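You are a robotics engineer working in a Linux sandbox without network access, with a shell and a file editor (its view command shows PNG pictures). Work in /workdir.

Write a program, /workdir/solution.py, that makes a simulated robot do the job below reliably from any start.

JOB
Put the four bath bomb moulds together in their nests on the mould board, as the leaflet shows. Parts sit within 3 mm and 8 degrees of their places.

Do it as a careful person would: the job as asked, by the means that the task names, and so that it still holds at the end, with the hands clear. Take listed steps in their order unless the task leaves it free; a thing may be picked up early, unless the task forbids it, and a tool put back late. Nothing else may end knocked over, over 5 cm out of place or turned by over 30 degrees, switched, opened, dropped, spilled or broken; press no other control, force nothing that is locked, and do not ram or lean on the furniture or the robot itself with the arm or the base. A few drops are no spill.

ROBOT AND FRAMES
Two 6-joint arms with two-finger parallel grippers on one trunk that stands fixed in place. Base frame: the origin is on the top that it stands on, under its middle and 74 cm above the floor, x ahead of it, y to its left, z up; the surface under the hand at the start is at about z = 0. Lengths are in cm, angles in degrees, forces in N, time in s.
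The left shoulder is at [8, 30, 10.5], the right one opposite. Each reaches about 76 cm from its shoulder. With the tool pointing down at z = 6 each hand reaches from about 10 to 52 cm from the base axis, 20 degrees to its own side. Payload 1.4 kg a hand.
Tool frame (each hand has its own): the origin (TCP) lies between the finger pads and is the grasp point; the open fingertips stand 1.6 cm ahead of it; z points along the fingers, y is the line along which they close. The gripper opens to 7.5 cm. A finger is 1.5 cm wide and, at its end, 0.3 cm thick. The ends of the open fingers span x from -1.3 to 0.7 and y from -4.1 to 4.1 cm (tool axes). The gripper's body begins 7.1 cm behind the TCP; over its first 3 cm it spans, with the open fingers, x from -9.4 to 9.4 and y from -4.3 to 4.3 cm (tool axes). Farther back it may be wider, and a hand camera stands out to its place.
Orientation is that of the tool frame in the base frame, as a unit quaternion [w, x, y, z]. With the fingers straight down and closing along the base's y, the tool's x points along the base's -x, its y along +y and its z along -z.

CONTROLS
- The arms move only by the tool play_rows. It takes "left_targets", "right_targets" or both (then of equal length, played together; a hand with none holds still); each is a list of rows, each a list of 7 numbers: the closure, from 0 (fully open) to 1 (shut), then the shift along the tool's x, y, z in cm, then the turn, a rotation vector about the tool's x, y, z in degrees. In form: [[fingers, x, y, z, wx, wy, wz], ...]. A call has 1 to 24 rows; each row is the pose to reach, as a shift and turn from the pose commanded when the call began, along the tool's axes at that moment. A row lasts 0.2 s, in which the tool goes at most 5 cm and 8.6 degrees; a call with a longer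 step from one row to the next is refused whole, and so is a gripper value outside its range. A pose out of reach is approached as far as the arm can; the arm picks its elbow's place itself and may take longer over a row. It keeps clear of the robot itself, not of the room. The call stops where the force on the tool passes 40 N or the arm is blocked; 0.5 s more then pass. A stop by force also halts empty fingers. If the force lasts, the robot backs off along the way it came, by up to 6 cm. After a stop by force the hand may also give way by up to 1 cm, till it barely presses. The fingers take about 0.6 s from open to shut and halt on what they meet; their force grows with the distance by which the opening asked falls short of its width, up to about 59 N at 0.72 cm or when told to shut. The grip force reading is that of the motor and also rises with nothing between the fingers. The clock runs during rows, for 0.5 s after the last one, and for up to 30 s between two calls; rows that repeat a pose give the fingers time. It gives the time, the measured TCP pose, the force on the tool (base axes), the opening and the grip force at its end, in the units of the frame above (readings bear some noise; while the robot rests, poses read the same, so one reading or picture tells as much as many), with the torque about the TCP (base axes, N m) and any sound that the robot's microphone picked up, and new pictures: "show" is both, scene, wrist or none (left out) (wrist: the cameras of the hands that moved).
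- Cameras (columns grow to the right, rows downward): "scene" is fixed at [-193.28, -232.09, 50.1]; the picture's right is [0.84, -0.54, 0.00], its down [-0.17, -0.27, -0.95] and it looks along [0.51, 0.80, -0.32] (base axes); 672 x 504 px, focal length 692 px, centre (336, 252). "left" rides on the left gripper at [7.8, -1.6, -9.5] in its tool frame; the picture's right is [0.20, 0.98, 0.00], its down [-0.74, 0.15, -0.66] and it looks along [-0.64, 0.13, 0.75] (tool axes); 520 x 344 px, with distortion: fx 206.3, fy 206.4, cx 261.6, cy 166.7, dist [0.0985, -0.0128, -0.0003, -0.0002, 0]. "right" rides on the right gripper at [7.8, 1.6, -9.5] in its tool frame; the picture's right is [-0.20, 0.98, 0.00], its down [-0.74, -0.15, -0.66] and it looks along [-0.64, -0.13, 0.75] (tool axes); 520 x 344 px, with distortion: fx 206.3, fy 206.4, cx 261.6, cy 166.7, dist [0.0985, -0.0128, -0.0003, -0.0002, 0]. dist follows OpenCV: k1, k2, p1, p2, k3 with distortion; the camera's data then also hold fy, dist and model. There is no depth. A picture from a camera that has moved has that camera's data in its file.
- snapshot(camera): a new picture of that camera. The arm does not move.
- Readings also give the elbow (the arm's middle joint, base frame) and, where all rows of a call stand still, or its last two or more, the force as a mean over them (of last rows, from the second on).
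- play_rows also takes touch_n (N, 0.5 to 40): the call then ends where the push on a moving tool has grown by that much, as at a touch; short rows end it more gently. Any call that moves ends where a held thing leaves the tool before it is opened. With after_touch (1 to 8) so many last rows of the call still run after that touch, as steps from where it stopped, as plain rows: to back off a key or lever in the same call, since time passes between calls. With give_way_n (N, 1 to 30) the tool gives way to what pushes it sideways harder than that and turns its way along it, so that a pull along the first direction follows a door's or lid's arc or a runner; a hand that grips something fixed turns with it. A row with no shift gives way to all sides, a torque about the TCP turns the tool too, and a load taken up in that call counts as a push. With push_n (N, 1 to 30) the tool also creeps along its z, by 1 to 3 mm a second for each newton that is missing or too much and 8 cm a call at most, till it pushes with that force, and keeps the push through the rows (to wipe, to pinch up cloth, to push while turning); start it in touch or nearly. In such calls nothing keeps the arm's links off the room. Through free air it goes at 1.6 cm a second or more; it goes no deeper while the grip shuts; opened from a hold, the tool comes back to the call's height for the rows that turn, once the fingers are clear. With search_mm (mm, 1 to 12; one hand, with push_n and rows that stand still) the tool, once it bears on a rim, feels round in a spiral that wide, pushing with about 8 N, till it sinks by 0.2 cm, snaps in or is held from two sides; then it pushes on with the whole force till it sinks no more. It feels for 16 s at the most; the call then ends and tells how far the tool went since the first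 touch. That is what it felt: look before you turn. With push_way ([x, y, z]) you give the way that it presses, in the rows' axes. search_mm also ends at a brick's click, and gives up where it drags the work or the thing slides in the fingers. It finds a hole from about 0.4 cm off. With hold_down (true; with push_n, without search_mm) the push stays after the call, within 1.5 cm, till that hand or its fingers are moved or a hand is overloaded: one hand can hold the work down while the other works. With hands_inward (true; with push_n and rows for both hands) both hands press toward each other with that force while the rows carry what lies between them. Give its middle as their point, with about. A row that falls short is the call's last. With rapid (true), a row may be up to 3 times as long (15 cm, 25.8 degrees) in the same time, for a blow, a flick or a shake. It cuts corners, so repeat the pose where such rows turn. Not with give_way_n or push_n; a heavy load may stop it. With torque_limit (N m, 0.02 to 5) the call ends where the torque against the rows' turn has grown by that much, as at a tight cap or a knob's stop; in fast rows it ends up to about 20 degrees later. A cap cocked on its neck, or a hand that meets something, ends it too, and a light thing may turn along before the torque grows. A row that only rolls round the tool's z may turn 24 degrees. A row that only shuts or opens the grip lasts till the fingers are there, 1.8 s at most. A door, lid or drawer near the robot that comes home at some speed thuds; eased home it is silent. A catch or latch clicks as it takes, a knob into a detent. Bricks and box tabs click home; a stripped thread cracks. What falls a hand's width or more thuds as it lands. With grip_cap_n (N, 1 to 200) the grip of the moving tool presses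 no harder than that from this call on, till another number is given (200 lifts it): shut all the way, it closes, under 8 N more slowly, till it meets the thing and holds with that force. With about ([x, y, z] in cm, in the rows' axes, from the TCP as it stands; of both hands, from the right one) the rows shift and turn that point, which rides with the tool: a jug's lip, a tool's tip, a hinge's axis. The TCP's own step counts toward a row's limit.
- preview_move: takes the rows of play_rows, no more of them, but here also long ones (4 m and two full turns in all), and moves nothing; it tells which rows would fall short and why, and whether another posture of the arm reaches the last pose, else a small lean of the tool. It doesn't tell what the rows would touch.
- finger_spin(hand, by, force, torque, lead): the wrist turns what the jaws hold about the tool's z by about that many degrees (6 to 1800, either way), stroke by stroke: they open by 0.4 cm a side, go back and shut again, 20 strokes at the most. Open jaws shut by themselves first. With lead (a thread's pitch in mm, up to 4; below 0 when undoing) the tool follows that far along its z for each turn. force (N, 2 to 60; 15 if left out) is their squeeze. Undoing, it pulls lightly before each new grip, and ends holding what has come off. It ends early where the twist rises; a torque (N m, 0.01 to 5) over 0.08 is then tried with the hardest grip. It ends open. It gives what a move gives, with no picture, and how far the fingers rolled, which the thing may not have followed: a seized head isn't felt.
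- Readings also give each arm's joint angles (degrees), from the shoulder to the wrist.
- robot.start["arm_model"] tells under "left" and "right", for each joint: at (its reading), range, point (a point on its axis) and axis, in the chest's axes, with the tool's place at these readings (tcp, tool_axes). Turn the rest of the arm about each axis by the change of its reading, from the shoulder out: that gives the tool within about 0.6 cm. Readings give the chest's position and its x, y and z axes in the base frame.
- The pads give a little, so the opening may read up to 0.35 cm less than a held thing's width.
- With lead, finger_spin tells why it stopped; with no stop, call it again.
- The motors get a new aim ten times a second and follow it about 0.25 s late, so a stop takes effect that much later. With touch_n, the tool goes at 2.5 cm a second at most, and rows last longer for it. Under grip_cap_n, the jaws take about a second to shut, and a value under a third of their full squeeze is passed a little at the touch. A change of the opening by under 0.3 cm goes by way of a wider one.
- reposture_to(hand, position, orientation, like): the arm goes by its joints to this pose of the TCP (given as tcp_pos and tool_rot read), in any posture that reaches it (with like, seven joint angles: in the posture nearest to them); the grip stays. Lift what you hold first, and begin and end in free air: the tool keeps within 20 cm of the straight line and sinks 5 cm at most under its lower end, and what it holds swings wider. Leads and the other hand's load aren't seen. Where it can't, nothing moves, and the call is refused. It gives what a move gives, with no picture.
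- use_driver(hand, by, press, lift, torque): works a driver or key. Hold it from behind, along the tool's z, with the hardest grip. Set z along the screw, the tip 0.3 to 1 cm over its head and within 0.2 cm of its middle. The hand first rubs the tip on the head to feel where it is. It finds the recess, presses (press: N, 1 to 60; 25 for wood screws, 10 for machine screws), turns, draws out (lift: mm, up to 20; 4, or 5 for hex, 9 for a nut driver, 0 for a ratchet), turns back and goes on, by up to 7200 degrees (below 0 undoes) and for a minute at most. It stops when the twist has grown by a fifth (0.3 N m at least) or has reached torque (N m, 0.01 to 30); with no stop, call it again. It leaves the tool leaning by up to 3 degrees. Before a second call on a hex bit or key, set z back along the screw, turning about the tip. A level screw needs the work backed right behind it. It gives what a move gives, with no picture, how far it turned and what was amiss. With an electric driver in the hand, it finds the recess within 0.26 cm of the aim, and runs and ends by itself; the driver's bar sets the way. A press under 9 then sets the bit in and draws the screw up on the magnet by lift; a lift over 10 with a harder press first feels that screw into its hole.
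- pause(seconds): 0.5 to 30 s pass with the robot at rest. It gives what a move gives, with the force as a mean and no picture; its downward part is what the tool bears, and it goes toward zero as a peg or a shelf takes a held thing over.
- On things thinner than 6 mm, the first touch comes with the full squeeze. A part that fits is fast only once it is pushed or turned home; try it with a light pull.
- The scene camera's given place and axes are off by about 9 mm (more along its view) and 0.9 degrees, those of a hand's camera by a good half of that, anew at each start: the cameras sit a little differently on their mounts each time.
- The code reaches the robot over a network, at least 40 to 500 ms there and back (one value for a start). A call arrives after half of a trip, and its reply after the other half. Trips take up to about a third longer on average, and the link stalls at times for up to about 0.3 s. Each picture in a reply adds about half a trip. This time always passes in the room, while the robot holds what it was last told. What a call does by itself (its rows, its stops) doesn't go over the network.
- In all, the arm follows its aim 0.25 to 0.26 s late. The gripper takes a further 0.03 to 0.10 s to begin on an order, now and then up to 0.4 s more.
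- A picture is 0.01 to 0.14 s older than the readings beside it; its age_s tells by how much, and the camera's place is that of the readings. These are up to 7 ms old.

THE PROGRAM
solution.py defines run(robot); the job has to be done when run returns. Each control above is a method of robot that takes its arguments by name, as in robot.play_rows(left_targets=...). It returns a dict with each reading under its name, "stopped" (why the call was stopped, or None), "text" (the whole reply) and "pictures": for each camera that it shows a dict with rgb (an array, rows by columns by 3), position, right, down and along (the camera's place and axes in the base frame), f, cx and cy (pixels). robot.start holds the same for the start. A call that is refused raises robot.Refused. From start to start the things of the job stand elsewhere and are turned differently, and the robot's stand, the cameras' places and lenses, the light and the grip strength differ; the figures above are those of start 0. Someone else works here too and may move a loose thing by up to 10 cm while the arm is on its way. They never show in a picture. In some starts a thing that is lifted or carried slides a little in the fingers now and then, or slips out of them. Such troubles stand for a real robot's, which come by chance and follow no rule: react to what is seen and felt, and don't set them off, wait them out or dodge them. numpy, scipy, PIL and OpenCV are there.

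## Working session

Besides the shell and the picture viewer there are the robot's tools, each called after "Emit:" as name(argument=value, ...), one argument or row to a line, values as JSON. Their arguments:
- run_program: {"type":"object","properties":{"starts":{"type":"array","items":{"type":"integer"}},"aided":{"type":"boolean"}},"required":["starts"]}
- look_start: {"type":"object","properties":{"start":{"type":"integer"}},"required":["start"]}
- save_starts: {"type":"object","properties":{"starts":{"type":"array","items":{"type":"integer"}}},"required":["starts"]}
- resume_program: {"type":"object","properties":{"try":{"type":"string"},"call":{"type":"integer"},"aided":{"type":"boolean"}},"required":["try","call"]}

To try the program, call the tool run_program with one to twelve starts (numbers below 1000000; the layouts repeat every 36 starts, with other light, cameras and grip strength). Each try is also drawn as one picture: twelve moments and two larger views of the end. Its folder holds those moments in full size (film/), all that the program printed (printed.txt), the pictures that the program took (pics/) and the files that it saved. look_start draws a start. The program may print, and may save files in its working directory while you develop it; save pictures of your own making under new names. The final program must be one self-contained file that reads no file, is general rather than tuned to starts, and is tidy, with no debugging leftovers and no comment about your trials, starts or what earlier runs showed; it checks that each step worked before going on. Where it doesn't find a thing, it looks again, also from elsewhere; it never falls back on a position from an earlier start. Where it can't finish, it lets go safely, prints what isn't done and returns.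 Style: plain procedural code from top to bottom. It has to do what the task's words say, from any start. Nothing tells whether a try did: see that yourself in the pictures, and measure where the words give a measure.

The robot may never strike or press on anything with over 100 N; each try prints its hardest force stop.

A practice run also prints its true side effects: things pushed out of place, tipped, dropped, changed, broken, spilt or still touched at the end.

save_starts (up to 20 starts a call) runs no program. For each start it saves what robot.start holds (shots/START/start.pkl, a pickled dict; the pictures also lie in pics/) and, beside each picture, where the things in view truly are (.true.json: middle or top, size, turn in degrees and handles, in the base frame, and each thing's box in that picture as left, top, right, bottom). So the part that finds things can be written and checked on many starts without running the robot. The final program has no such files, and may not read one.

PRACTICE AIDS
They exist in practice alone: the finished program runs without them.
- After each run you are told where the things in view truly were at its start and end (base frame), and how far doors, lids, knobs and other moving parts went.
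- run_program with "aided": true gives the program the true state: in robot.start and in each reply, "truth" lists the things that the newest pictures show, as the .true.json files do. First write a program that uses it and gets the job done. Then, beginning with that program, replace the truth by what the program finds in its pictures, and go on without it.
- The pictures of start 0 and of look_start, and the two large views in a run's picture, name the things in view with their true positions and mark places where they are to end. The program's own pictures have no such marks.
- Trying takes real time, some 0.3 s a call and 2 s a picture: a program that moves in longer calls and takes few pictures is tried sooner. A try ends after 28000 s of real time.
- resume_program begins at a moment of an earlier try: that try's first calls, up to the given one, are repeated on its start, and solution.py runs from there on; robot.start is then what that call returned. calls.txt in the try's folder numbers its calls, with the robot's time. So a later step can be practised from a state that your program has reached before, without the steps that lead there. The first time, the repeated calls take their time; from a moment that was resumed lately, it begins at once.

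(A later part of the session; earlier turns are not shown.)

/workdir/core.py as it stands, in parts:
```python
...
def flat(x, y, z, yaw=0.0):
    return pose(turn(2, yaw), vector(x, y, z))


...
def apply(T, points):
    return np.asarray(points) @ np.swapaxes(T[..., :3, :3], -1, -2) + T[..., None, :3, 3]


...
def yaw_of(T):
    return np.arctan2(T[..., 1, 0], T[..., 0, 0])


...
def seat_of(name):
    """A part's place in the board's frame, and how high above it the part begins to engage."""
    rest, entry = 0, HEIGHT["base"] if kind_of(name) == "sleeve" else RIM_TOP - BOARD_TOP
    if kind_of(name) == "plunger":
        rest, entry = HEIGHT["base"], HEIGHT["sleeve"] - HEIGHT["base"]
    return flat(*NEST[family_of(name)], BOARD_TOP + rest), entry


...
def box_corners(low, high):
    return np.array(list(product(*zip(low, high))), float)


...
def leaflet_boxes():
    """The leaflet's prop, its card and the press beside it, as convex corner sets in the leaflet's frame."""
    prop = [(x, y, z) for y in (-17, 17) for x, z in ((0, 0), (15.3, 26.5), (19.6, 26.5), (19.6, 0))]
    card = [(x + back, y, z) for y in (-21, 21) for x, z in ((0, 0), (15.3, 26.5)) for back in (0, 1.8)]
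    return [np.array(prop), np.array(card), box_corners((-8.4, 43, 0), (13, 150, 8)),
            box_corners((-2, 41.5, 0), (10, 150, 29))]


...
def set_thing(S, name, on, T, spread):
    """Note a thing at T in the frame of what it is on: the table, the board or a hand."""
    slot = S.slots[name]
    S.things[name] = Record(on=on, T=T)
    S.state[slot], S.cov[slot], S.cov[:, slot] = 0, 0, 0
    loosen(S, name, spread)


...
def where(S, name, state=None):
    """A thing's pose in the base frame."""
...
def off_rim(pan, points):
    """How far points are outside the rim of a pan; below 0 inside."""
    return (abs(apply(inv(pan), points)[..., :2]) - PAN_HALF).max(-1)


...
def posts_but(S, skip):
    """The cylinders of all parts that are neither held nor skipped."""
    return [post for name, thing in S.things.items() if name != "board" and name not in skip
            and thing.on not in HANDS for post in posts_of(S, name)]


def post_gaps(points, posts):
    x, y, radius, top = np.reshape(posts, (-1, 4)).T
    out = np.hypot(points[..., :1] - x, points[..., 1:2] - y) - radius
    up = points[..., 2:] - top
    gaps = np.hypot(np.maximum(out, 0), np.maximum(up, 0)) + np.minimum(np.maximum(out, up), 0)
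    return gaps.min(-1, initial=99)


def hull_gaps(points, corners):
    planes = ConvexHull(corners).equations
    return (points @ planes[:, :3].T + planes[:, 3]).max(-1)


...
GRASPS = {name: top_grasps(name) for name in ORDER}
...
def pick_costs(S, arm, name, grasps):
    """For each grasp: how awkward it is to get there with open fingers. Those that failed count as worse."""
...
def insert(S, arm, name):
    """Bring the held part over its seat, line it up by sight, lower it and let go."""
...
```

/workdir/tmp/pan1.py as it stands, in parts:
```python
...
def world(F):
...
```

View /workdir/tmp/m.png

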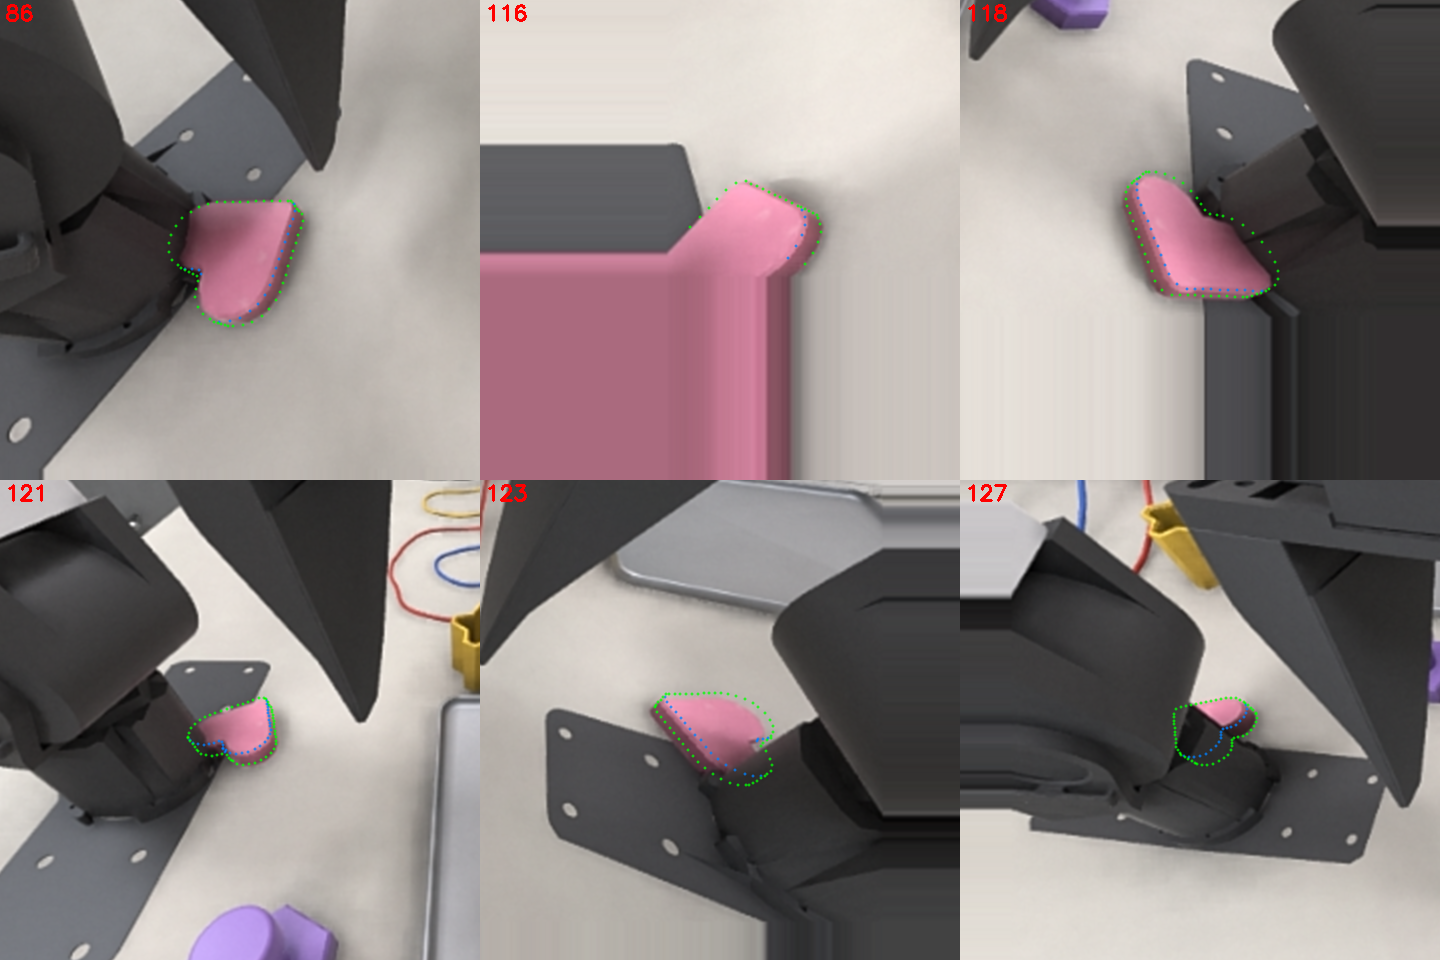

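```bash
cd /workdir && cat lay.py | head -40; ls shots | tr '\n' ' '; ls tmp/*.py | tr '\n' ' '; grep -h MOVED runs/*/log.txt | grep -v "tilt" | awk '{$1="";print}' | sort -u | python3 -c "
import sys,re,numpy as np
for l in sys.stdin:
    v=re.findall(r'\[([^\]]*)\]',l)
    a,b=[np.array(eval('['+x+']')) for x in v[:2]]
    d=np.linalg.norm(a-b)
    if abs(a[2]-b[2])<.5 and l.strip().endswith(' 0') and d>3: print(l.strip()[6:],'d %.1f'%d)
"
```

```text
# offline planning over all layouts with the true places
import json,glob,pickle,sys,numpy as np,time
import core as m
np.set_printoptions(precision=0,suppress=True,linewidth=200)
def world(s):
    T={}
    for f in glob.glob(f'shots/{s}/pics/*.true.json'):
        for t in json.load(open(f))['things']: T[t['name']]=t
    d=pickle.load(open(f'shots/{s}/start.pkl','rb'))
    if 'arm_model' not in d: d['arm_model']=pickle.load(open('runs/007_start9/calls.pkl','rb'))['start']['arm_model']
    S=m.new_world(m.Record(start=d))
    for n in ('board',)+m.ORDER:
        t=T.get('mould board' if n=='board' else n.replace(' ',' mould '))
        if t and 'foot_top_z' in t: m.set_thing(S,n,'table',m.flat(*t['centre'][:2],t['foot_top_z'][0],m.rad(t['yaw'])),(0,0,0,0))
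    if 'mould leaflet' in T: c=T['mould leaflet']['centre']
    elif 'sleeve pan' in T: c=np.add(T['sleeve pan']['centre'],(20.5,-23.5,0))
    else: c=(52.9,round((T['mould board']['centre'][1]+9)/10)*10-9)
    S.leaflet=m.flat(c[0]-10,c[1],0)
    for a in S.arms.values(): a.q=a.aim=m.inverse(a,m.from_polar(a,m.home_of(a)))
    return S,T
if __name__=='__main__':
  for s in map(int,sys.argv[1:]) if sys.argv[1:] else range(36):
    S,T=world(s);out=[]
    for n in m.ORDER:
        if n not in S.things: out.append(n+' ?');continue
        g=m.GRASPS[n];best=(np.inf,);pk=np.inf
        for h,arm in S.arms.items():
            p=g.costs+m.pick_costs(S,arm,n,m.where(S,n)@g.poses);c=p+m.seat_costs(S,arm,n,g.poses).min(1);pk=min(pk,p.min())
            if c.min()<best[0]: best=(c.min(),h,c.argmin())
        if best[0]>3.5: out.append('%s %s direct %.1f pick %.1f'%(n,m.where(S,n)[:2,3],best[0],pk))
        m.set_thing(S,n,'board',m.seat_of(n)[0],(0,0,0,0))
    print(s,m.where(S,'board')[:2,3],'; '.join(out))
0 1 10 11 12 13 14 15 16 17 18 19 2 20 21 22 23 24 25 26 27 28 29 3 30 31 32 33 34 35 4 5 6 7 8 9 tmp/bias.py tmp/c1.py tmp/c2.py tmp/ck.py tmp/ck2.py tmp/cl.py tmp/core_v30.py tmp/dg.py tmp/ed.py tmp/eg.py tmp/eg2.py tmp/ends.py tmp/f1.py tmp/f2.py tmp/f3.py tmp/f4.py tmp/g1.py tmp/g2.py tmp/g3.py tmp/gl.py tmp/hs.py tmp/hv.py tmp/ko.py tmp/ko2.py tmp/ld.py tmp/ld2.py tmp/ld3.py tmp/op.py tmp/p1.py tmp/p100.py tmp/p101.py tmp/p102.py tmp/p103.py tmp/p104.py tmp/p105.py tmp/p106.py tmp/p107.py tmp/p108.py tmp/p2.py tmp/p3.py tmp/p4.py tmp/p5.py tmp/p6.py tmp/p60.py tmp/p61.py tmp/p62.py tmp/p63.py tmp/p64.py tmp/p65.py tmp/p66.py tmp/p7.py tmp/p8.py tmp/p90.py tmp/p91.py tmp/p92.py tmp/p93.py tmp/pan1.py tmp/pan2.py tmp/refit.py tmp/sheet.py tmp/sl.py tmp/st.py tmp/sv.py tmp/sv2.py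 tmp/unused.py tmp/v.py heart mould base [16.3, 37.2, 0.7] 161.0 -> [10.4, 32.6, 0.7] 161.0 0 d 7.5
heart mould base [17.2, -37.6, 0.7] -97.0 -> [12.2, -35.0, 0.7] -107.0 0 d 5.6
heart mould plunger [37.8, -45.1, 3.1] -53.0 -> [35.3, -40.5, 3.1] -58.0 0 d 5.2
heart mould plunger [49.1, -58.3, 2.7] -25.0 -> [53.5, -66.6, 2.7] -26.0 0 d 9.4
heart mould sleeve [18.4, 11.2, 2.2] -151.0 -> [11.7, 14.9, 2.2] -142.0 0 d 7.7
heart mould sleeve [26.7, -29.4, 2.6] -50.0 -> [28.8, -27.1, 2.6] -52.0 0 d 3.1
heart mould sleeve [29.0, -25.5, 2.6] -76.0 -> [26.3, -23.0, 2.6] -80.0 0 d 3.7
hexagon mould cup [31.7, -41.4, 2.2] -5.0 -> [23.0, -40.6, 2.2] -5.0 0 d 8.7
hexagon mould plunger [17.1, 13.1, 2.7] 134.0 -> [17.5, 22.5, 2.7] 131.0 0 d 9.4
hexagon mould plunger [34.5, -10.7, 3.1] -91.0 -> [36.2, -5.2, 3.1] -95.0 0 d 5.8
plunger pan [33.1, -19.2, 0.6] -86.0 -> [30.7, -16.7, 0.6] -88.0 0 d 3.5
round mould cup [36.7, 7.7, 2.6] -164.0 -> [31.9, 16.1, 2.6] -168.0 0 d 9.7
round mould cup [50.3, 33.6, 2.2] 71.0 -> [50.3, 27.1, 2.2] 70.0 0 d 6.5
round mould cup [51.0, 26.6, 2.2] -168.0 -> [55.0, 22.0, 2.2] -173.0 0 d 6.1
round mould plunger [16.8, 3.7, 2.7] 151.0 -> [11.1, 6.9, 2.7] 152.0 0 d 6.5
round mould plunger [34.6, -59.5, 3.1] 0.0 -> [36.2, -54.1, 3.1] -1.0 0 d 5.6
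star mould base [12.2, -46.6, 0.7] -138.0 -> [15.3, -50.9, 0.7] -140.0 0 d 5.3
star mould base [30.7, -16.9, 1.1] 170.0 -> [28.3, -25.5, 1.1] 174.0 0 d 8.9
star mould base [32.2, -12.8, 1.1] 53.0 -> [27.4, -8.8, 1.1] 47.0 0 d 6.2
star mould base [32.2, -12.8, 1.1] 53.0 -> [27.8, -9.7, 1.1] 67.0 0 d 5.4
star mould base [37.5, -60.4, 1.1] 174.0 -> [34.8, -57.4, 1.1] 77.0 0 d 4.0
star mould plunger [18.5, 40.0, 2.7] 11.0 -> [26.5, 40.4, 2.7] 11.0 0 d 8.0
star mould plunger [38.1, 27.6, 3.1] -110.0 -> [29.2, 28.8, 3.1] -106.0 0 d 9.0
star mould sleeve [38.3, 31.0, 2.6] 105.0 -> [33.2, 27.1, 2.6] 100.0 0 d 6.4
star mould sleeve [47.4, 28.2, 2.2] -176.0 -> [56.9, 30.3, 2.2] -177.0 0 d 9.7
star mould sleeve [51.7, 29.8, 2.2] 8.0 -> [56.7, 31.1, 2.2] 9.0 0 d 5.2
star mould sleeve [51.7, 29.8, 2.2] 8.0 -> [59.1, 29.0, 2.2] 9.0 0 d 7.4
```

```bash
cd /workdir && export OMP_NUM_THREADS=1 OPENBLAS_NUM_THREADS=1 && cat > tmp/mv.py <<'EOF'
import sys; sys.path.insert(0,'/workdir')
import numpy as np, core as m, lay, pickle
rng=np.random.default_rng(0); out=[]
for s in range(36):
    S,T=lay.world(s); S.pans=[S.leaflet@m.flat(*at,0) for at in m.PAN_PLACES]
    for n in m.ORDER:
        if n not in S.things: continue
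        T0=m.where(S,n)
        k=0
        for _ in range(60):
            a,d=rng.uniform(0,2*np.pi),rng.uniform(5,10)
            p=T0[:3,3]+(d*np.cos(a),d*np.sin(a),0)
            if m.post_gaps(p[None]*(1,1,0),m.posts_but(S,[n]))[0]<2.9: continue
            if m.hull_gaps(p[None],m.apply(m.where(S,'board'),m.box_corners((-9,-9,-5),(9,9,5))))[0]<2.7: continue
            if min(m.hull_gaps(p[None]+(0,0,1),m.apply(S.leaflet,c))[0] for c in m.leaflet_boxes())<2.7: continue
            if min(abs(m.off_rim(pan,[p]))[0] for pan in S.pans)<2.7: continue
            r=min(np.hypot(*(p-a.base)[:2]) for a in S.arms.values()); rm=np.hypot(p[0]+.9,p[1])
            if r<4.5 or rm<6: continue
            m.set_thing(S,n,'table',m.flat(*p,m.yaw_of(T0)),(0,0,0,0))
            for S.slack in (0,.6):
                c=min(m.pick_costs(S,arm,n,m.GRASPS[n]).min() for arm in S.arms.values())
                if c<np.inf: break
            out.append((s,n,p[:2].round(1),r,rm,c,S.slack)); k+=1
            if k==4: break
        S.slack=0
        m.set_thing(S,n,'board',m.seat_of(n)[0],(0,0,0,0))
pickle.dump(out,open('tmp/mv.pkl','wb'))
print(len(out))
for o in out:
    if o[5]==np.inf or o[3]<8.5: print(o[0],o[1],o[2],'r %.1f rm %.1f cost %.1f slack %.1f'%o[3:])
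EOF
time python3 tmp/mv.py
```

```text
1260
2 star sleeve [14. 28.] r 8.4 rm 32.0 cost 3.9 slack 0.0
3 heart sleeve [  8. -25.] r 5.5 rm 26.4 cost 6.5 slack 0.0
3 hexagon cup [ 12. -34.] r 7.3 rm 36.5 cost 5.3 slack 0.0
6 heart base [13. 29.] r 7.0 rm 32.2 cost 5.5 slack 0.0
6 star sleeve [ 8. 24.] r 6.5 rm 25.6 cost 5.5 slack 0.0
8 star sleeve [12. 33.] r 6.3 rm 35.2 cost 5.7 slack 0.0
8 star sleeve [13. 34.] r 8.0 rm 36.6 cost 3.7 slack 0.0
8 heart plunger [  9. -24.] r 6.7 rm 25.8 cost 2.6 slack 0.0
8 heart plunger [ 13. -33.] r 8.0 rm 36.1 cost 2.4 slack 0.0
9 heart base [11. 29.] r 5.2 rm 31.0 cost 6.1 slack 0.6
9 heart base [11. 28.] r 5.1 rm 30.7 cost 6.0 slack 0.6
9 heart base [ 9. 25.] r 6.0 rm 26.7 cost 8.6 slack 0.0
10 star plunger [63. -2.] r 63.7 rm 64.1 cost inf slack 0.6
10 star plunger [60. -9.] r 58.0 rm 61.4 cost inf slack 0.6
11 heart sleeve [ 13. -26.] r 8.4 rm 29.4 cost 4.8 slack 0.0
12 hexagon cup [  8. -23.] r 7.6 rm 24.5 cost 4.7 slack 0.0
12 round cup [ 9. 36.] r 7.3 rm 37.9 cost 5.1 slack 0.0
13 heart base [12. 29.] r 6.3 rm 31.4 cost 7.3 slack 0.0
13 heart base [10. 33.] r 4.8 rm 34.4 cost 11.0 slack 0.6
20 heart plunger [ 13. -30.] r 7.1 rm 33.5 cost 2.6 slack 0.0
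20 heart plunger [  7. -25.] r 4.9 rm 26.3 cost 3.9 slack 0.0
22 round plunger [  6. -24.] r 6.4 rm 24.6 cost 2.7 slack 0.0
24 hexagon plunger [ 12. -26.] r 7.9 rm 28.9 cost 2.4 slack 0.0
25 star sleeve [ 8. 37.] r 7.0 rm 37.8 cost 5.4 slack 0.0
25 star sleeve [ 9. 35.] r 5.8 rm 36.2 cost 3.2 slack 0.6
25 hexagon cup [ 10. -35.] r 6.2 rm 36.6 cost 5.8 slack 0.0
28 hexagon plunger [ 9. 26.] r 5.5 rm 27.6 cost 3.7 slack 0.0
28 hexagon plunger [12. 26.] r 7.5 rm 28.7 cost 2.5 slack 0.0
28 round plunger [ 12. -32.] r 6.3 rm 34.3 cost 2.8 slack 0.0
29 star sleeve [56. -8.] r 55.0 rm 57.6 cost inf slack 0.6
29 star sleeve [64. -1.] r 65.3 rm 65.2 cost inf slack 0.6
29 star sleeve [63. -4.] r 62.8 rm 64.1 cost inf slack 0.6
32 round cup [10. 25.] r 6.5 rm 26.8 cost 7.3 slack 0.0
32 round cup [10. 36.] r 7.8 rm 38.2 cost 4.4 slack 0.0
33 hexagon cup [ 12. -27.] r 6.2 rm 30.1 cost 5.4 slack 0.0
34 hexagon cup [ 42. -85.] r 65.8 rm 95.3 cost inf slack 0.6
real	2m40.641s
user	2m38.413s
sys	0m1.141s
```

Emit:
run_program(
  starts=[192,193,194,195,196,197,198,199,200,201,202,203],
  aided=true,
)

```text
start 192: the program ran to its end; ended at 792 s after 381 calls; force stops 0; side effects: none; picture: runs/033_start192/film.png
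truly, at the start (base frame, cm): mould board middle [33.4, 1.0, 0.9], turned -90.0 degrees; heart mould base middle [25.9, 22.5, 1.1], turned -101.0 degrees; heart mould sleeve middle [48.6, -33.3, 2.2], turned -88.0 degrees; heart mould plunger middle [36.7, -14.9, 3.1], turned 52.0 degrees; star mould base middle [28.3, -23.8, 1.1], turned 137.0 degrees; star mould sleeve middle [28.8, 40.8, 2.2], turned 140.0 degrees; star mould plunger middle [17.0, -2.2, 2.7], turned 154.0 degrees; round mould cup middle [17.2, 31.1, 2.2], turned 35.0 degrees; round mould plunger middle [20.5, -41.1, 2.7], turned -87.0 degrees; hexagon mould cup middle [11.9, -13.8, 2.2], turned -68.0 degrees; hexagon mould plunger middle [14.1, 11.4, 2.7], turned -100.0 degrees; sleeve pan middle [32.4, 24.5, 0.6], turned -90.0 degrees; plunger pan middle [32.4, -22.5, 0.6], turned -90.0 degrees; red hose plug middle [37.2, 46.0, 4.5], turned -90.0 degrees; blue hose plug middle [37.2, 51.5, 4.5], turned -90.0 degrees; blue air hose middle [27.6, 55.5, 1.5]
truly, at the end (base frame, cm): mould board middle [33.4, 1.0, 0.9], turned -90.0 degrees; heart mould sleeve middle [37.6, 5.3, 3.4], turned -89.0 degrees; heart mould plunger middle [37.6, 5.4, 5.3], turned -89.0 degrees; star mould sleeve middle [37.6, -3.3, 3.4], turned 54.0 degrees; star mould plunger middle [37.6, -3.5, 5.3], turned 126.0 degrees; round mould cup middle [29.4, 5.3, 3.4], turned -24.0 degrees; round mould plunger middle [29.4, 5.3, 5.3], turned 31.0 degrees; hexagon mould cup middle [29.4, -3.4, 3.4], turned -30.0 degrees; hexagon mould plunger middle [29.4, -3.4, 5.3], turned -150.0 degrees; red air hose middle [24.1, 55.0, 1.1]; blue air hose middle [27.6, 55.5, 1.5]; red hose plug middle [37.2, 46.0, 4.5], turned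 -90.0 degrees; blue hose plug middle [37.2, 51.5, 4.5], turned -90.0 degrees; blue hose plug middle [37.2, 59.5, 4.5], turned -90.0 degrees; red hose plug middle [37.2, 64.0, 4.5], turned -90.0 degrees; yellow air hose middle [26.4, 72.5, 1.4]
heart plunger: this grasp does not reach the nest of the heart plunger
All four moulds are put together.

done 10 calls 381 real 1147 cpu 74

start 193: the program ran to its end; ended at 357 s after 189 calls; force stops 0; side effects: none; picture: runs/033_start193/film.png
truly, at the start (base frame, cm): mould board middle [33.4, 11.0, 0.9], turned -90.0 degrees; heart mould base middle [15.5, 32.3, 0.7], turned -168.0 degrees; heart mould plunger middle [17.9, 3.6, 2.7], turned -84.0 degrees; star mould base middle [37.1, -13.6, 1.1], turned -161.0 degrees; star mould sleeve middle [17.9, 21.6, 2.2], turned 12.0 degrees; star mould plunger middle [39.5, 29.9, 3.1], turned 0.0 degrees; round mould cup middle [50.2, 37.4, 2.2], turned -138.0 degrees; round mould plunger middle [30.1, -12.8, 3.1], turned 78.0 degrees; hexagon mould cup middle [53.2, -15.9, 2.2], turned -17.0 degrees; hexagon mould plunger middle [17.1, 13.1, 2.7], turned 134.0 degrees; sleeve pan middle [32.4, 34.5, 0.6], turned -90.0 degrees; plunger pan middle [32.4, -12.5, 0.6], turned -90.0 degrees; mould leaflet middle [52.9, 11.0, 13.3], turned -90.0 degrees; blue air hose middle [27.6, 65.5, 1.5]; red air hose middle [24.1, 65.0, 1.1]; blue hose plug middle [37.2, 69.5, 4.5], turned -90.0 degrees
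truly, at the end (base frame, cm): mould board middle [33.4, 11.0, 0.9], turned -90.0 degrees; heart mould plunger middle [17.9, 3.6, 2.7], turned -84.0 degrees; star mould base middle [37.8, 6.6, 1.9], turned -162.0 degrees; star mould sleeve middle [17.9, 21.6, 2.2], turned 12.0 degrees; star mould plunger middle [39.5, 29.9, 3.1], turned 0.0 degrees; round mould plunger middle [30.1, -12.8, 3.1], turned 78.0 degrees; hexagon mould cup middle [53.2, -15.9, 2.2], turned -17.0 degrees; hexagon mould plunger middle [17.1, 13.1, 2.7], turned 134.0 degrees; red air hose middle [24.1, 65.0, 1.1]; blue air hose middle [27.6, 65.5, 1.5]; sleeve pan middle [32.4, 34.5, 0.6], turned -90.0 degrees; blue hose plug middle [37.2, 69.5, 4.5], turned -90.0 degrees; red hose plug middle [37.2, 74.0, 4.5], turned -90.0 degrees; yellow hose plug middle [37.2, 78.5, 4.5], turned -90.0 degrees; yellow air hose middle [26.4, 82.5, 1.4]; plunger pan middle [32.4, -12.5, 0.6], turned -90.0 degrees
heart base: lost sight of the heart base
heart base: no grasp brings the heart base to its nest
heart base: no grasp brings the heart base to its nest
heart base: no grasp brings the heart base to its nest
heart base: no grasp brings the heart base to its nest
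Not in place: heart base, star sleeve, heart sleeve, hexagon cup, round cup, hexagon plunger, round plunger, star plunger, heart plunger.
[102] MOVED heart mould base [15.5, 32.3, 0.7] -168.0 -> [13.5, 26.4, 0.7] -169.0 0
[103] MOVED heart mould base [13.5, 26.4, 0.7] -169.0 -> [13.1, 25.3, 0.7] -169.0 0
done 1 calls 189 real 515 cpu 71

start 194: the program ran to its end; ended at 638 s after 359 calls; force stops 0; side effects: none; picture: runs/033_start194/film.png
truly, at the start (base frame, cm): mould board middle [18.4, -8.7, 0.9], turned -84.0 degrees; heart mould sleeve middle [35.2, -8.0, 2.2], turned -63.0 degrees; heart mould plunger middle [20.0, -27.4, 2.7], turned 111.0 degrees; star mould base middle [34.7, -26.5, 1.1], turned -161.0 degrees; star mould sleeve middle [16.2, 6.9, 2.2], turned 21.0 degrees; star mould plunger middle [50.4, 19.2, 2.7], turned -174.0 degrees; round mould cup middle [38.0, 21.3, 2.6], turned -90.0 degrees; round mould plunger middle [34.5, -36.2, 3.1], turned -44.0 degrees; hexagon mould cup middle [40.1, -50.2, 2.2], turned 67.0 degrees; plunger pan middle [32.4, -32.5, 0.6], turned -90.0 degrees; sleeve pan middle [32.4, 14.5, 0.6], turned -90.0 degrees; red hose plug middle [37.2, 36.0, 4.5], turned -90.0 degrees; blue hose plug middle [37.2, 41.5, 4.5], turned -90.0 degrees; mould leaflet middle [52.9, -9.0, 13.3], turned -90.0 degrees; blue air hose middle [27.6, 45.5, 1.5]; blue hose plug middle [37.2, 49.5, 4.5], turned -90.0 degrees
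truly, at the end (base frame, cm): mould board middle [18.4, -8.7, 0.9], turned -84.0 degrees; heart mould base middle [22.1, -4.0, 1.9], turned -84.0 degrees; heart mould sleeve middle [22.1, -4.1, 3.4], turned -84.0 degrees; heart mould plunger middle [22.1, -4.0, 5.3], turned -83.0 degrees; star mould sleeve middle [23.2, -12.5, 3.4], turned -12.0 degrees; star mould plunger middle [23.2, -12.7, 5.3], turned 132.0 degrees; round mould cup middle [14.0, -4.9, 3.4], turned 155.0 degrees; hexagon mould cup middle [14.9, -13.4, 3.4], turned 156.0 degrees; hexagon mould plunger middle [14.9, -13.4, 5.3], turned -144.0 degrees; plunger pan middle [32.4, -32.5, 0.6], turned -90.0 degrees; bath bomb press middle [47.1, 58.0, 14.4], turned -90.0 degrees; sleeve pan middle [32.4, 14.5, 0.6], turned -90.0 degrees
All four moulds are put together.

done 10 calls 359 real 992 cpu 70

start 195: the program ran to its end; ended at 722 s after 349 calls; force stops 0; side effects: none; picture: runs/033_start195/film.png
truly, at the start (base frame, cm): mould board middle [32.1, -7.3, 0.9], turned -93.0 degrees; heart mould sleeve middle [18.4, -43.4, 2.2], turned -178.0 degrees; heart mould plunger middle [25.1, -28.8, 3.1], turned 80.0 degrees; star mould base middle [27.7, -50.0, 0.7], turned 51.0 degrees; star mould sleeve middle [17.7, -3.2, 2.2], turned 10.0 degrees; star mould plunger middle [49.3, 17.7, 2.7], turned 135.0 degrees; round mould cup middle [16.8, 10.7, 2.2], turned 64.0 degrees; round mould plunger middle [15.8, -25.3, 2.7], turned 162.0 degrees; hexagon mould cup middle [50.4, -40.7, 2.2], turned -27.0 degrees; sleeve pan middle [32.4, 14.5, 0.6], turned -90.0 degrees; red hose plug middle [37.2, 36.0, 4.5], turned -90.0 degrees; blue hose plug middle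 [37.2, 41.5, 4.5], turned -90.0 degrees; blue air hose middle [27.6, 45.5, 1.5]; blue hose plug middle [37.2, 49.5, 4.5], turned -90.0 degrees; red air hose middle [24.1, 45.0, 1.1]; plunger pan middle [32.4, -32.5, 0.6], turned -90.0 degrees
truly, at the end (base frame, cm): mould board middle [32.1, -7.3, 0.9], turned -93.0 degrees; heart mould sleeve middle [36.5, -3.3, 3.4], turned -92.0 degrees; heart mould plunger middle [36.5, -3.3, 5.3], turned -92.0 degrees; star mould sleeve middle [36.3, -11.8, 3.4], turned -21.0 degrees; star mould plunger middle [36.2, -12.0, 5.3], turned 123.0 degrees; round mould cup middle [28.3, -2.9, 3.4], turned 31.0 degrees; hexagon mould cup middle [28.0, -11.3, 3.4], turned 27.0 degrees; hexagon mould plunger middle [28.0, -11.3, 5.3], turned 87.0 degrees; red air hose middle [24.1, 45.0, 1.1]; plunger pan middle [32.4, -32.5, 0.6], turned -90.0 degrees; bath bomb press middle [47.1, 58.0, 14.4], turned -90.0 degrees; sleeve pan middle [32.4, 14.5, 0.6], turned -90.0 degrees
All four moulds are put together.

done 10 calls 349 real 1100 cpu 74

start 196: the program ran to its end; ended at 1045 s after 360 calls; force stops 0; side effects: none; picture: runs/033_start196/film.png
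truly, at the start (base frame, cm): mould board middle [28.1, -30.0, 0.9], turned -86.0 degrees; heart mould sleeve middle [26.5, -45.6, 2.6], turned 135.0 degrees; heart mould plunger middle [41.3, -67.9, 2.7], turned -48.0 degrees; star mould base middle [14.1, -47.6, 0.7], turned -30.0 degrees; star mould sleeve middle [24.6, 11.0, 2.2], turned 158.0 degrees; star mould plunger middle [18.5, -11.5, 2.7], turned 165.0 degrees; round mould cup middle [48.9, 4.9, 2.2], turned 165.0 degrees; round mould plunger middle [50.9, -55.7, 2.7], turned -95.0 degrees; hexagon mould cup middle [36.7, -55.3, 2.6], turned 21.0 degrees; blue hose plug middle [37.2, 29.5, 4.5], turned -90.0 degrees; red hose plug middle [37.2, 34.0, 4.5], turned -90.0 degrees; blue air hose middle [27.6, 25.5, 1.5]; blue hose plug middle [37.2, 21.5, 4.5], turned -90.0 degrees; red air hose middle [24.1, 25.0, 1.1]; red hose plug middle [37.2, 16.0, 4.5], turned -90.0 degrees; yellow air hose middle [26.4, 42.5, 1.4]
truly, at the end (base frame, cm): mould board middle [28.1, -30.0, 0.9], turned -86.0 degrees; heart mould sleeve middle [26.5, -45.6, 2.6], turned 135.0 degrees; heart mould plunger middle [41.3, -67.9, 2.7], turned -48.0 degrees; star mould base middle [32.6, -33.8, 1.9], turned 58.0 degrees; star mould sleeve middle [24.6, 11.0, 2.2], turned 158.0 degrees; star mould plunger middle [18.5, -11.5, 2.7], turned 165.0 degrees; round mould cup middle [48.9, 4.9, 2.2], turned 165.0 degrees; round mould plunger middle [50.9, -55.7, 2.7], turned -95.0 degrees; hexagon mould cup middle [36.7, -55.3, 2.6], turned 21.0 degrees; hexagon mould plunger middle [37.7, -5.4, 3.1], turned 3.0 degrees; plunger pan middle [32.4, -52.5, 0.6], turned -90.0 degrees; bath bomb press middle [47.1, 38.0, 14.4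], turned -90.0 degrees; mould leaflet middle [53.4, -28.2, 13.3], turned -90.0 degrees
heart base: lost sight of the heart base
heart base: lost sight of the heart base
heart base: the heart base is not to be seen
heart base: the heart base is not to be seen
heart base: the heart base is not to be seen
heart base: the heart base is not to be seen
Not in place: heart base, star sleeve, heart sleeve, hexagon cup, round cup, hexagon plunger, round plunger, star plunger, heart plunger.
[68] MOVED heart mould base [10.8, 0.7, 0.7] 177.0 -> [5.8, 4.5, 0.7] -160.0 0
[90] MOVED heart mould base [5.8, 4.5, 0.7] -160.0 -> [2.1, 2.8, 0.7] -126.0 0
done 1 calls 360 real 1250 cpu 110

start 197: the program ran to its end; ended at 638 s after 321 calls; force stops 0; side effects: none; picture: runs/033_start197/film.png
truly, at the start (base frame, cm): mould board middle [32.7, -19.3, 0.9], turned -88.0 degrees; heart mould base middle [51.5, 8.0, 0.7], turned -64.0 degrees; heart mould sleeve middle [30.6, -49.9, 2.6], turned -98.0 degrees; heart mould plunger middle [38.3, -48.1, 3.1], turned -30.0 degrees; star mould base middle [15.5, -59.2, 0.7], turned 107.0 degrees; star mould plunger middle [15.4, -9.4, 2.7], turned 22.0 degrees; round mould cup middle [27.8, -2.8, 2.6], turned -26.0 degrees; round mould plunger middle [17.2, -38.3, 2.7], turned 146.0 degrees; hexagon mould cup middle [42.8, -58.7, 2.2], turned -130.0 degrees; hexagon mould plunger middle [30.0, 20.4, 2.7], turned -137.0 degrees; blue hose plug middle [37.2, 31.5, 4.5], turned -90.0 degrees; red hose plug middle [37.2, 26.0, 4.5], turned -90.0 degrees; blue air hose middle [27.6, 35.5, 1.5]; blue hose plug middle [37.2, 39.5, 4.5], turned -90.0 degrees; red air hose middle [24.1, 35.0, 1.1]; red hose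 plug middle [37.2, 44.0, 4.5], turned -90.0 degrees
truly, at the end (base frame, cm): mould board middle [32.7, -19.3, 0.9], turned -88.0 degrees; heart mould base middle [36.7, -14.8, 1.9], turned -87.0 degrees; heart mould sleeve middle [36.7, -14.8, 3.4], turned -87.0 degrees; heart mould plunger middle [36.7, -14.8, 5.3], turned -87.0 degrees; star mould base middle [37.2, -23.5, 1.9], turned -160.0 degrees; star mould sleeve middle [37.1, -23.5, 3.4], turned -160.0 degrees; round mould cup middle [28.5, -15.2, 3.4], turned -25.0 degrees; hexagon mould cup middle [28.8, -23.8, 3.4], turned -88.0 degrees; red air hose middle [24.1, 35.0, 1.1]; plunger pan middle [32.4, -42.5, 0.6], turned -90.0 degrees; bath bomb press middle [47.1, 48.0, 14.4], turned -90.0 degrees; divider pan middle [33.4, -44.0, -11.3], turned -90.0 degrees; sampler box middle [25.4, -19.0, -9.7], turned -90.0 degrees; mould leaflet middle [52.9, -19.0, 13.3], turned -90.0 degrees
All four moulds are put together.

done 10 calls 321 real 964 cpu 71

start 198: the program ran to its end; ended at 653 s after 376 calls; force stops 0; side effects: none; picture: runs/033_start198/film.png
truly, at the start (base frame, cm): mould board middle [32.9, -0.6, 0.9], turned -93.0 degrees; heart mould sleeve middle [46.9, -32.4, 2.2], turned 58.0 degrees; heart mould plunger middle [16.9, 1.2, 2.7], turned -141.0 degrees; star mould base middle [26.2, -19.4, 1.1], turned 26.0 degrees; star mould sleeve middle [38.3, 31.0, 2.6], turned 105.0 degrees; star mould plunger middle [15.7, 20.8, 2.7], turned 60.0 degrees; round mould cup middle [49.2, 30.6, 2.2], turned 38.0 degrees; round mould plunger middle [12.9, -13.0, 2.7], turned 104.0 degrees; hexagon mould cup middle [26.8, -38.8, 2.2], turned -90.0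 degrees; hexagon mould plunger middle [28.6, 23.6, 3.1], turned -95.0 degrees; sleeve pan middle [32.4, 24.5, 0.6], turned -90.0 degrees; plunger pan middle [32.4, -22.5, 0.6], turned -90.0 degrees; red hose plug middle [37.2, 46.0, 4.5], turned -90.0 degrees; blue hose plug middle [37.2, 51.5, 4.5], turned -90.0 degrees; mould leaflet middle [53.4, 1.8, 13.3], turned -90.0 degrees; red air hose middle [24.1, 55.0, 1.1]
truly, at the end (base frame, cm): mould board middle [32.9, -0.6, 0.9], turned -93.0 degrees; heart mould sleeve middle [37.3, 3.5, 3.4], turned -93.0 degrees; heart mould plunger middle [37.3, 3.5, 5.3], turned -93.0 degrees; star mould sleeve middle [36.8, -5.0, 3.4], turned 51.0 degrees; star mould plunger middle [36.9, -4.9, 5.3], turned -21.0 degrees; round mould cup middle [29.0, 3.9, 3.4], turned -53.0 degrees; round mould plunger middle [29.0, 3.9, 5.3], turned 132.0 degrees; hexagon mould cup middle [28.6, -4.6, 3.4], turned -33.0 degrees; hexagon mould plunger middle [28.6, -4.6, 5.3], turned -153.0 degrees; sleeve pan middle [32.4, 24.5, 0.6], turned -90.0 degrees; plunger pan middle [32.4, -22.5, 0.6], turned -90.0 degrees; bath bomb press middle [47.1, 68.0, 14.4], turned -90.0 degrees
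All four moulds are put together.

done 10 calls 376 real 1003 cpu 68

start 199: the program ran to its end; ended at 636 s after 359 calls; force stops 0; side effects: none; picture: runs/033_start199/film.png
truly, at the start (base frame, cm): mould board middle [19.5, 6.0, 0.9], turned 169.0 degrees; heart mould base middle [51.3, 35.2, 0.7], turned -62.0 degrees; heart mould sleeve middle [24.6, -35.3, 2.2], turned 78.0 degrees; star mould sleeve middle [36.1, 33.4, 2.6], turned 145.0 degrees; star mould plunger middle [28.2, 46.9, 2.7], turned 1.0 degrees; round mould cup middle [38.4, 22.2, 2.6], turned -67.0 degrees; round mould plunger middle [27.8, -15.8, 3.1], turned -78.0 degrees; hexagon mould cup middle [11.1, -11.4, 2.2], turned -33.0 degrees; hexagon mould plunger middle [38.0, 12.2, 2.7], turned 14.0 degrees; sleeve pan middle [32.4, 29.5, 0.6], turned -90.0 degrees; plunger pan middle [32.4, -17.5, 0.6], turned -90.0 degrees; red hose plug middle [37.2, 51.0, 4.5], turned -90.0 degrees; divider pan middle [33.4, -19.0, -11.3], turned -90.0 degrees; mould leaflet middle [52.9, 6.0, 13.3], turned -90.0 degrees; bath bomb press middle [47.1, 73.0, 14.4], turned -90.0 degrees
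truly, at the end (base frame, cm): mould board middle [19.5, 6.0, 0.9], turned 169.0 degrees; heart mould sleeve middle [22.9, 1.0, 3.4], turned 170.0 degrees; heart mould plunger middle [22.9, 1.0, 5.3], turned 170.0 degrees; star mould sleeve middle [14.3, 2.6, 3.4], turned 97.0 degrees; star mould plunger middle [14.5, 2.5, 5.3], turned -119.0 degrees; round mould cup middle [24.4, 9.2, 3.4], turned -137.0 degrees; round mould plunger middle [24.4, 9.2, 5.3], turned -58.0 degrees; hexagon mould cup middle [16.0, 10.8, 3.4], turned 50.0 degrees; hexagon mould plunger middle [16.0, 10.8, 5.3], turned -10.0 degrees; sleeve pan middle [32.4, 29.5, 0.6], turned -90.0 degrees; bath bomb press middle [47.1, 73.0, 14.4], turned -90.0 degrees; plunger pan middle [32.4, -17.5, 0.6], turned -90.0 degrees
star base: lost sight of the star base
star base: the right arm would come too near the robot's body
All four moulds are put together.
[55] MOVED hexagon mould cup [11.1, -11.4, 2.2] -33.0 -> [16.5, -15.2, 2.2] -34.0 0
done 10 calls 359 real 1007 cpu 75

start 200: the program ran to its end; ended at 634 s after 350 calls; force stops 0; side effects: none; picture: runs/033_start200/film.png
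truly, at the start (base frame, cm): mould board middle [33.4, -19.0, 0.9], turned -90.0 degrees; heart mould sleeve middle [17.8, -51.1, 2.2], turned 127.0 degrees; heart mould plunger middle [16.3, -25.8, 2.7], turned 5.0 degrees; star mould base middle [34.0, -63.4, 0.7], turned -167.0 degrees; star mould sleeve middle [22.7, 19.4, 2.2], turned -117.0 degrees; star mould plunger middle [33.0, 17.9, 2.7], turned -34.0 degrees; round mould cup middle [14.6, -2.8, 2.2], turned 107.0 degrees; round mould plunger middle [45.2, -55.0, 2.7], turned 4.0 degrees; hexagon mould cup middle [29.1, -44.0, 2.6], turned 120.0 degrees; hexagon mould plunger middle [48.3, 9.1, 2.7], turned -160.0 degrees; blue hose plug middle [37.2, 31.5, 4.5], turned -90.0 degrees; red hose plug middle [37.2, 26.0, 4.5], turned -90.0 degrees; blue air hose middle [27.6, 35.5, 1.5]; red air hose middle [24.1, 35.0, 1.1]; blue hose plug middle [37.2, 39.5, 4.5], turned -90.0 degrees; mould leaflet middle [52.9, -19.0, 13.3], turned -90.0 degrees
truly, at the end (base frame, cm): mould board middle [33.4, -19.0, 0.9], turned -90.0 degrees; heart mould sleeve middle [37.5, -14.7, 3.4], turned -91.0 degrees; heart mould plunger middle [37.5, -14.7, 5.3], turned -91.0 degrees; star mould sleeve middle [37.8, -23.4, 3.4], turned -162.0 degrees; round mould cup middle [29.4, -14.7, 3.4], turned 76.0 degrees; round mould plunger middle [29.4, -14.8, 5.3], turned 94.0 degrees; hexagon mould cup middle [29.3, -23.3, 3.4], turned -149.0 degrees; hexagon mould plunger middle [29.3, -23.2, 5.3], turned 151.0 degrees; plunger pan middle [32.4, -42.5, 0.6], turned -90.0 degrees; bath bomb press middle [47.1, 48.0, 14.4], turned -90.0 degrees; divider pan middle [33.4, -44.0, -11.3], turned -90.0 degrees
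All four moulds are put together.
[255] MOVED round mould plunger [45.2, -55.0, 2.7] 4.0 -> [39.5, -61.8, 2.7] 4.0 0
done 10 calls 350 real 980 cpu 67

start 201: the program ran to its end; ended at 670 s after 324 calls; force stops 0; side effects: none; picture: runs/033_start201/film.png
truly, at the start (base frame, cm): mould board middle [33.4, -19.0, 0.9], turned -90.0 degrees; heart mould base middle [12.3, -1.6, 0.7], turned -29.0 degrees; heart mould sleeve middle [11.7, -52.3, 2.2], turned 159.0 degrees; heart mould plunger middle [19.6, -13.2, 2.7], turned 164.0 degrees; star mould base middle [37.2, -61.9, 0.7], turned -138.0 degrees; star mould sleeve middle [27.6, 19.6, 2.2], turned -115.0 degrees; star mould plunger middle [30.7, 10.1, 3.1], turned 138.0 degrees; round mould cup middle [34.6, -2.5, 2.6], turned 13.0 degrees; round mould plunger middle [19.7, -39.5, 2.7], turned 170.0 degrees; hexagon mould cup middle [38.0, -49.3, 2.6], turned -75.0 degrees; hexagon mould plunger middle [25.1, 1.7, 3.1], turned -94.0 degrees; blue hose plug middle [37.2, 31.5, 4.5], turned -90.0 degrees; red hose plug middle [37.2, 26.0, 4.5], turned -90.0 degrees; blue air hose middle [27.6, 35.5, 1.5]; blue hose plug middle [37.2, 39.5, 4.5], turned -90.0 degrees; red air hose middle [24.1, 35.0, 1.1]
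truly, at the end (base frame, cm): mould board middle [33.4, -19.0, 0.9], turned -90.0 degrees; heart mould sleeve middle [37.5, -14.7, 3.4], turned -90.0 degrees; heart mould plunger middle [37.6, -14.8, 5.3], turned -90.0 degrees; star mould sleeve middle [37.7, -23.4, 3.4], turned -161.0 degrees; star mould plunger middle [37.6, -23.3, 5.3], turned 55.0 degrees; round mould cup middle [29.4, -14.8, 3.4], turned -19.0 degrees; round mould plunger middle [29.4, -14.8, 5.3], turned -70.0 degrees; hexagon mould cup middle [29.4, -23.2, 3.4], turned -30.0 degrees; hexagon mould plunger middle [29.4, -23.2, 5.3], turned -150.0 degrees; yellow air hose middle [26.4, 52.5, 1.4]; yellow hose plug middle [37.2, 48.5, 4.5], turned -90.0 degrees; red air hose middle [24.1, 35.0, 1.1]; blue air hose middle [27.6, 35.5, 1.5]; plunger pan middle [32.4, -42.5, 0.6], turned -90.0 degrees; yellow hose plug middle [37.2, 56.5, 4.5], turned -90.0 degrees; blue hose plug middle [37.2, 31.5, 4.5], turned -90.0 degrees
All four moulds are put together.
[97] MOVED round mould cup [34.6, -2.5, 2.6] 13.0 -> [36.1, 5.8, 2.6] 9.0 0
done 10 calls 324 real 996 cpu 65

start 202: the program ran to its end; ended at 651 s after 347 calls; force stops 0; side effects: none; picture: runs/033_start202/film.png
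truly, at the start (base frame, cm): mould board middle [33.4, -19.0, 0.9], turned -90.0 degrees; heart mould sleeve middle [18.9, -36.6, 2.2], turned -6.0 degrees; star mould base middle [33.6, -36.4, 1.1], turned 101.0 degrees; star mould sleeve middle [10.2, -5.1, 2.2], turned 53.0 degrees; star mould plunger middle [36.2, 3.6, 3.1], turned -82.0 degrees; round mould cup middle [51.3, 9.3, 2.2], turned 78.0 degrees; round mould plunger middle [14.7, -21.5, 2.7], turned -117.0 degrees; hexagon mould cup middle [13.4, -51.3, 2.2], turned -24.0 degrees; hexagon mould plunger middle [26.3, 6.9, 3.1], turned -129.0 degrees; blue hose plug middle [37.2, 31.5, 4.5], turned -90.0 degrees; red hose plug middle [37.2, 26.0, 4.5], turned -90.0 degrees; blue air hose middle [27.6, 35.5, 1.5]; blue hose plug middle [37.2, 39.5, 4.5], turned -90.0 degrees; red air hose middle [24.1, 35.0, 1.1]; mould leaflet middle [52.9, -19.0, 13.3], turned -90.0 degrees; red hose plug middle [37.2, 44.0, 4.5], turned -90.0 degrees
truly, at the end (base frame, cm): mould board middle [33.4, -19.0, 0.9], turned -90.0 degrees; heart mould sleeve middle [37.6, -14.7, 3.4], turned -90.0 degrees; heart mould plunger middle [37.6, -14.7, 5.3], turned -90.0 degrees; star mould sleeve middle [37.7, -23.2, 3.4], turned -18.0 degrees; star mould plunger middle [37.8, -23.4, 5.3], turned -90.0 degrees; round mould cup middle [29.4, -14.7, 3.4], turned 48.0 degrees; round mould plunger middle [29.4, -14.7, 5.3], turned -88.0 degrees; hexagon mould cup middle [29.3, -23.3, 3.4], turned 90.0 degrees; hexagon mould plunger middle [29.3, -23.2, 5.3], turned -150.0 degrees; yellow air hose middle [26.4, 52.5, 1.4]; plunger pan middle [32.4, -42.5, 0.6], turned -90.0 degrees; red air hose middle [24.1, 35.0, 1.1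]; blue air hose middle [27.6, 35.5, 1.5]; yellow hose plug middle [37.2, 48.5, 4.5], turned -90.0 degrees; red hose plug middle [37.2, 44.0, 4.5], turned -90.0 degrees; yellow hose plug middle [37.2, 56.5, 4.5], turned -90.0 degrees
All four moulds are put together.
[54] MOVED star mould base [33.6, -36.4, 1.1] 101.0 -> [27.4, -38.2, 1.1] 100.0 0
done 10 calls 347 real 996 cpu 79

start 203: the program ran to its end; ended at 636 s after 375 calls; force stops 0; side effects: none; picture: runs/033_start203/film.png
truly, at the start (base frame, cm): mould board middle [33.4, 11.0, 0.9], turned -90.0 degrees; heart mould base middle [33.8, 28.6, 1.1], turned -23.0 degrees; heart mould sleeve middle [26.0, -28.7, 2.2], turned -45.0 degrees; star mould sleeve middle [50.6, 43.5, 2.2], turned -114.0 degrees; round mould cup middle [38.0, 41.3, 2.6], turned -90.0 degrees; round mould plunger middle [15.7, 9.6, 2.7], turned 31.0 degrees; hexagon mould cup middle [35.2, -19.8, 2.6], turned -173.0 degrees; hexagon mould plunger middle [16.0, 24.3, 2.7], turned -26.0 degrees; sleeve pan middle [32.4, 34.5, 0.6], turned -90.0 degrees; mould leaflet middle [52.9, 11.0, 13.3], turned -90.0 degrees; plunger pan middle [32.4, -12.5, 0.6], turned -90.0 degrees
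truly, at the end (base frame, cm): mould board middle [33.4, 11.0, 0.9], turned -90.0 degrees; heart mould sleeve middle [37.6, 15.4, 3.4], turned -90.0 degrees; heart mould plunger middle [37.6, 15.3, 5.3], turned -90.0 degrees; star mould sleeve middle [37.7, 6.7, 3.4], turned -90.0 degrees; star mould plunger middle [37.6, 6.8, 5.3], turned -18.0 degrees; round mould cup middle [29.4, 15.3, 3.4], turned -124.0 degrees; round mould plunger middle [29.4, 15.3, 5.3], turned 58.0 degrees; hexagon mould cup middle [29.4, 6.6, 3.4], turned -150.0 degrees; hexagon mould plunger middle [29.4, 6.6, 5.3], turned -30.0 degrees; red air hose middle [24.1, 65.0, 1.1]; sleeve pan middle [32.4, 34.5, 0.6], turned -90.0 degrees; plunger pan middle [32.4, -12.5, 0.6], turned -90.0 degrees; bath bomb press middle [47.1, 78.0, 14.4], turned -90.0 degrees
round plunger: the round plunger does not go down
All four moulds are put together.
[56] STOPPED stopped in row 16 (right hand): the arm was blocked; the commanded pose is now the measured one
[95] MOVED round mould cup [38.0, 41.3, 2.6] -90.0 -> [29.8, 39.5, 2.6] -94.0 0
done 10 calls 375 real 984 cpu 73
```

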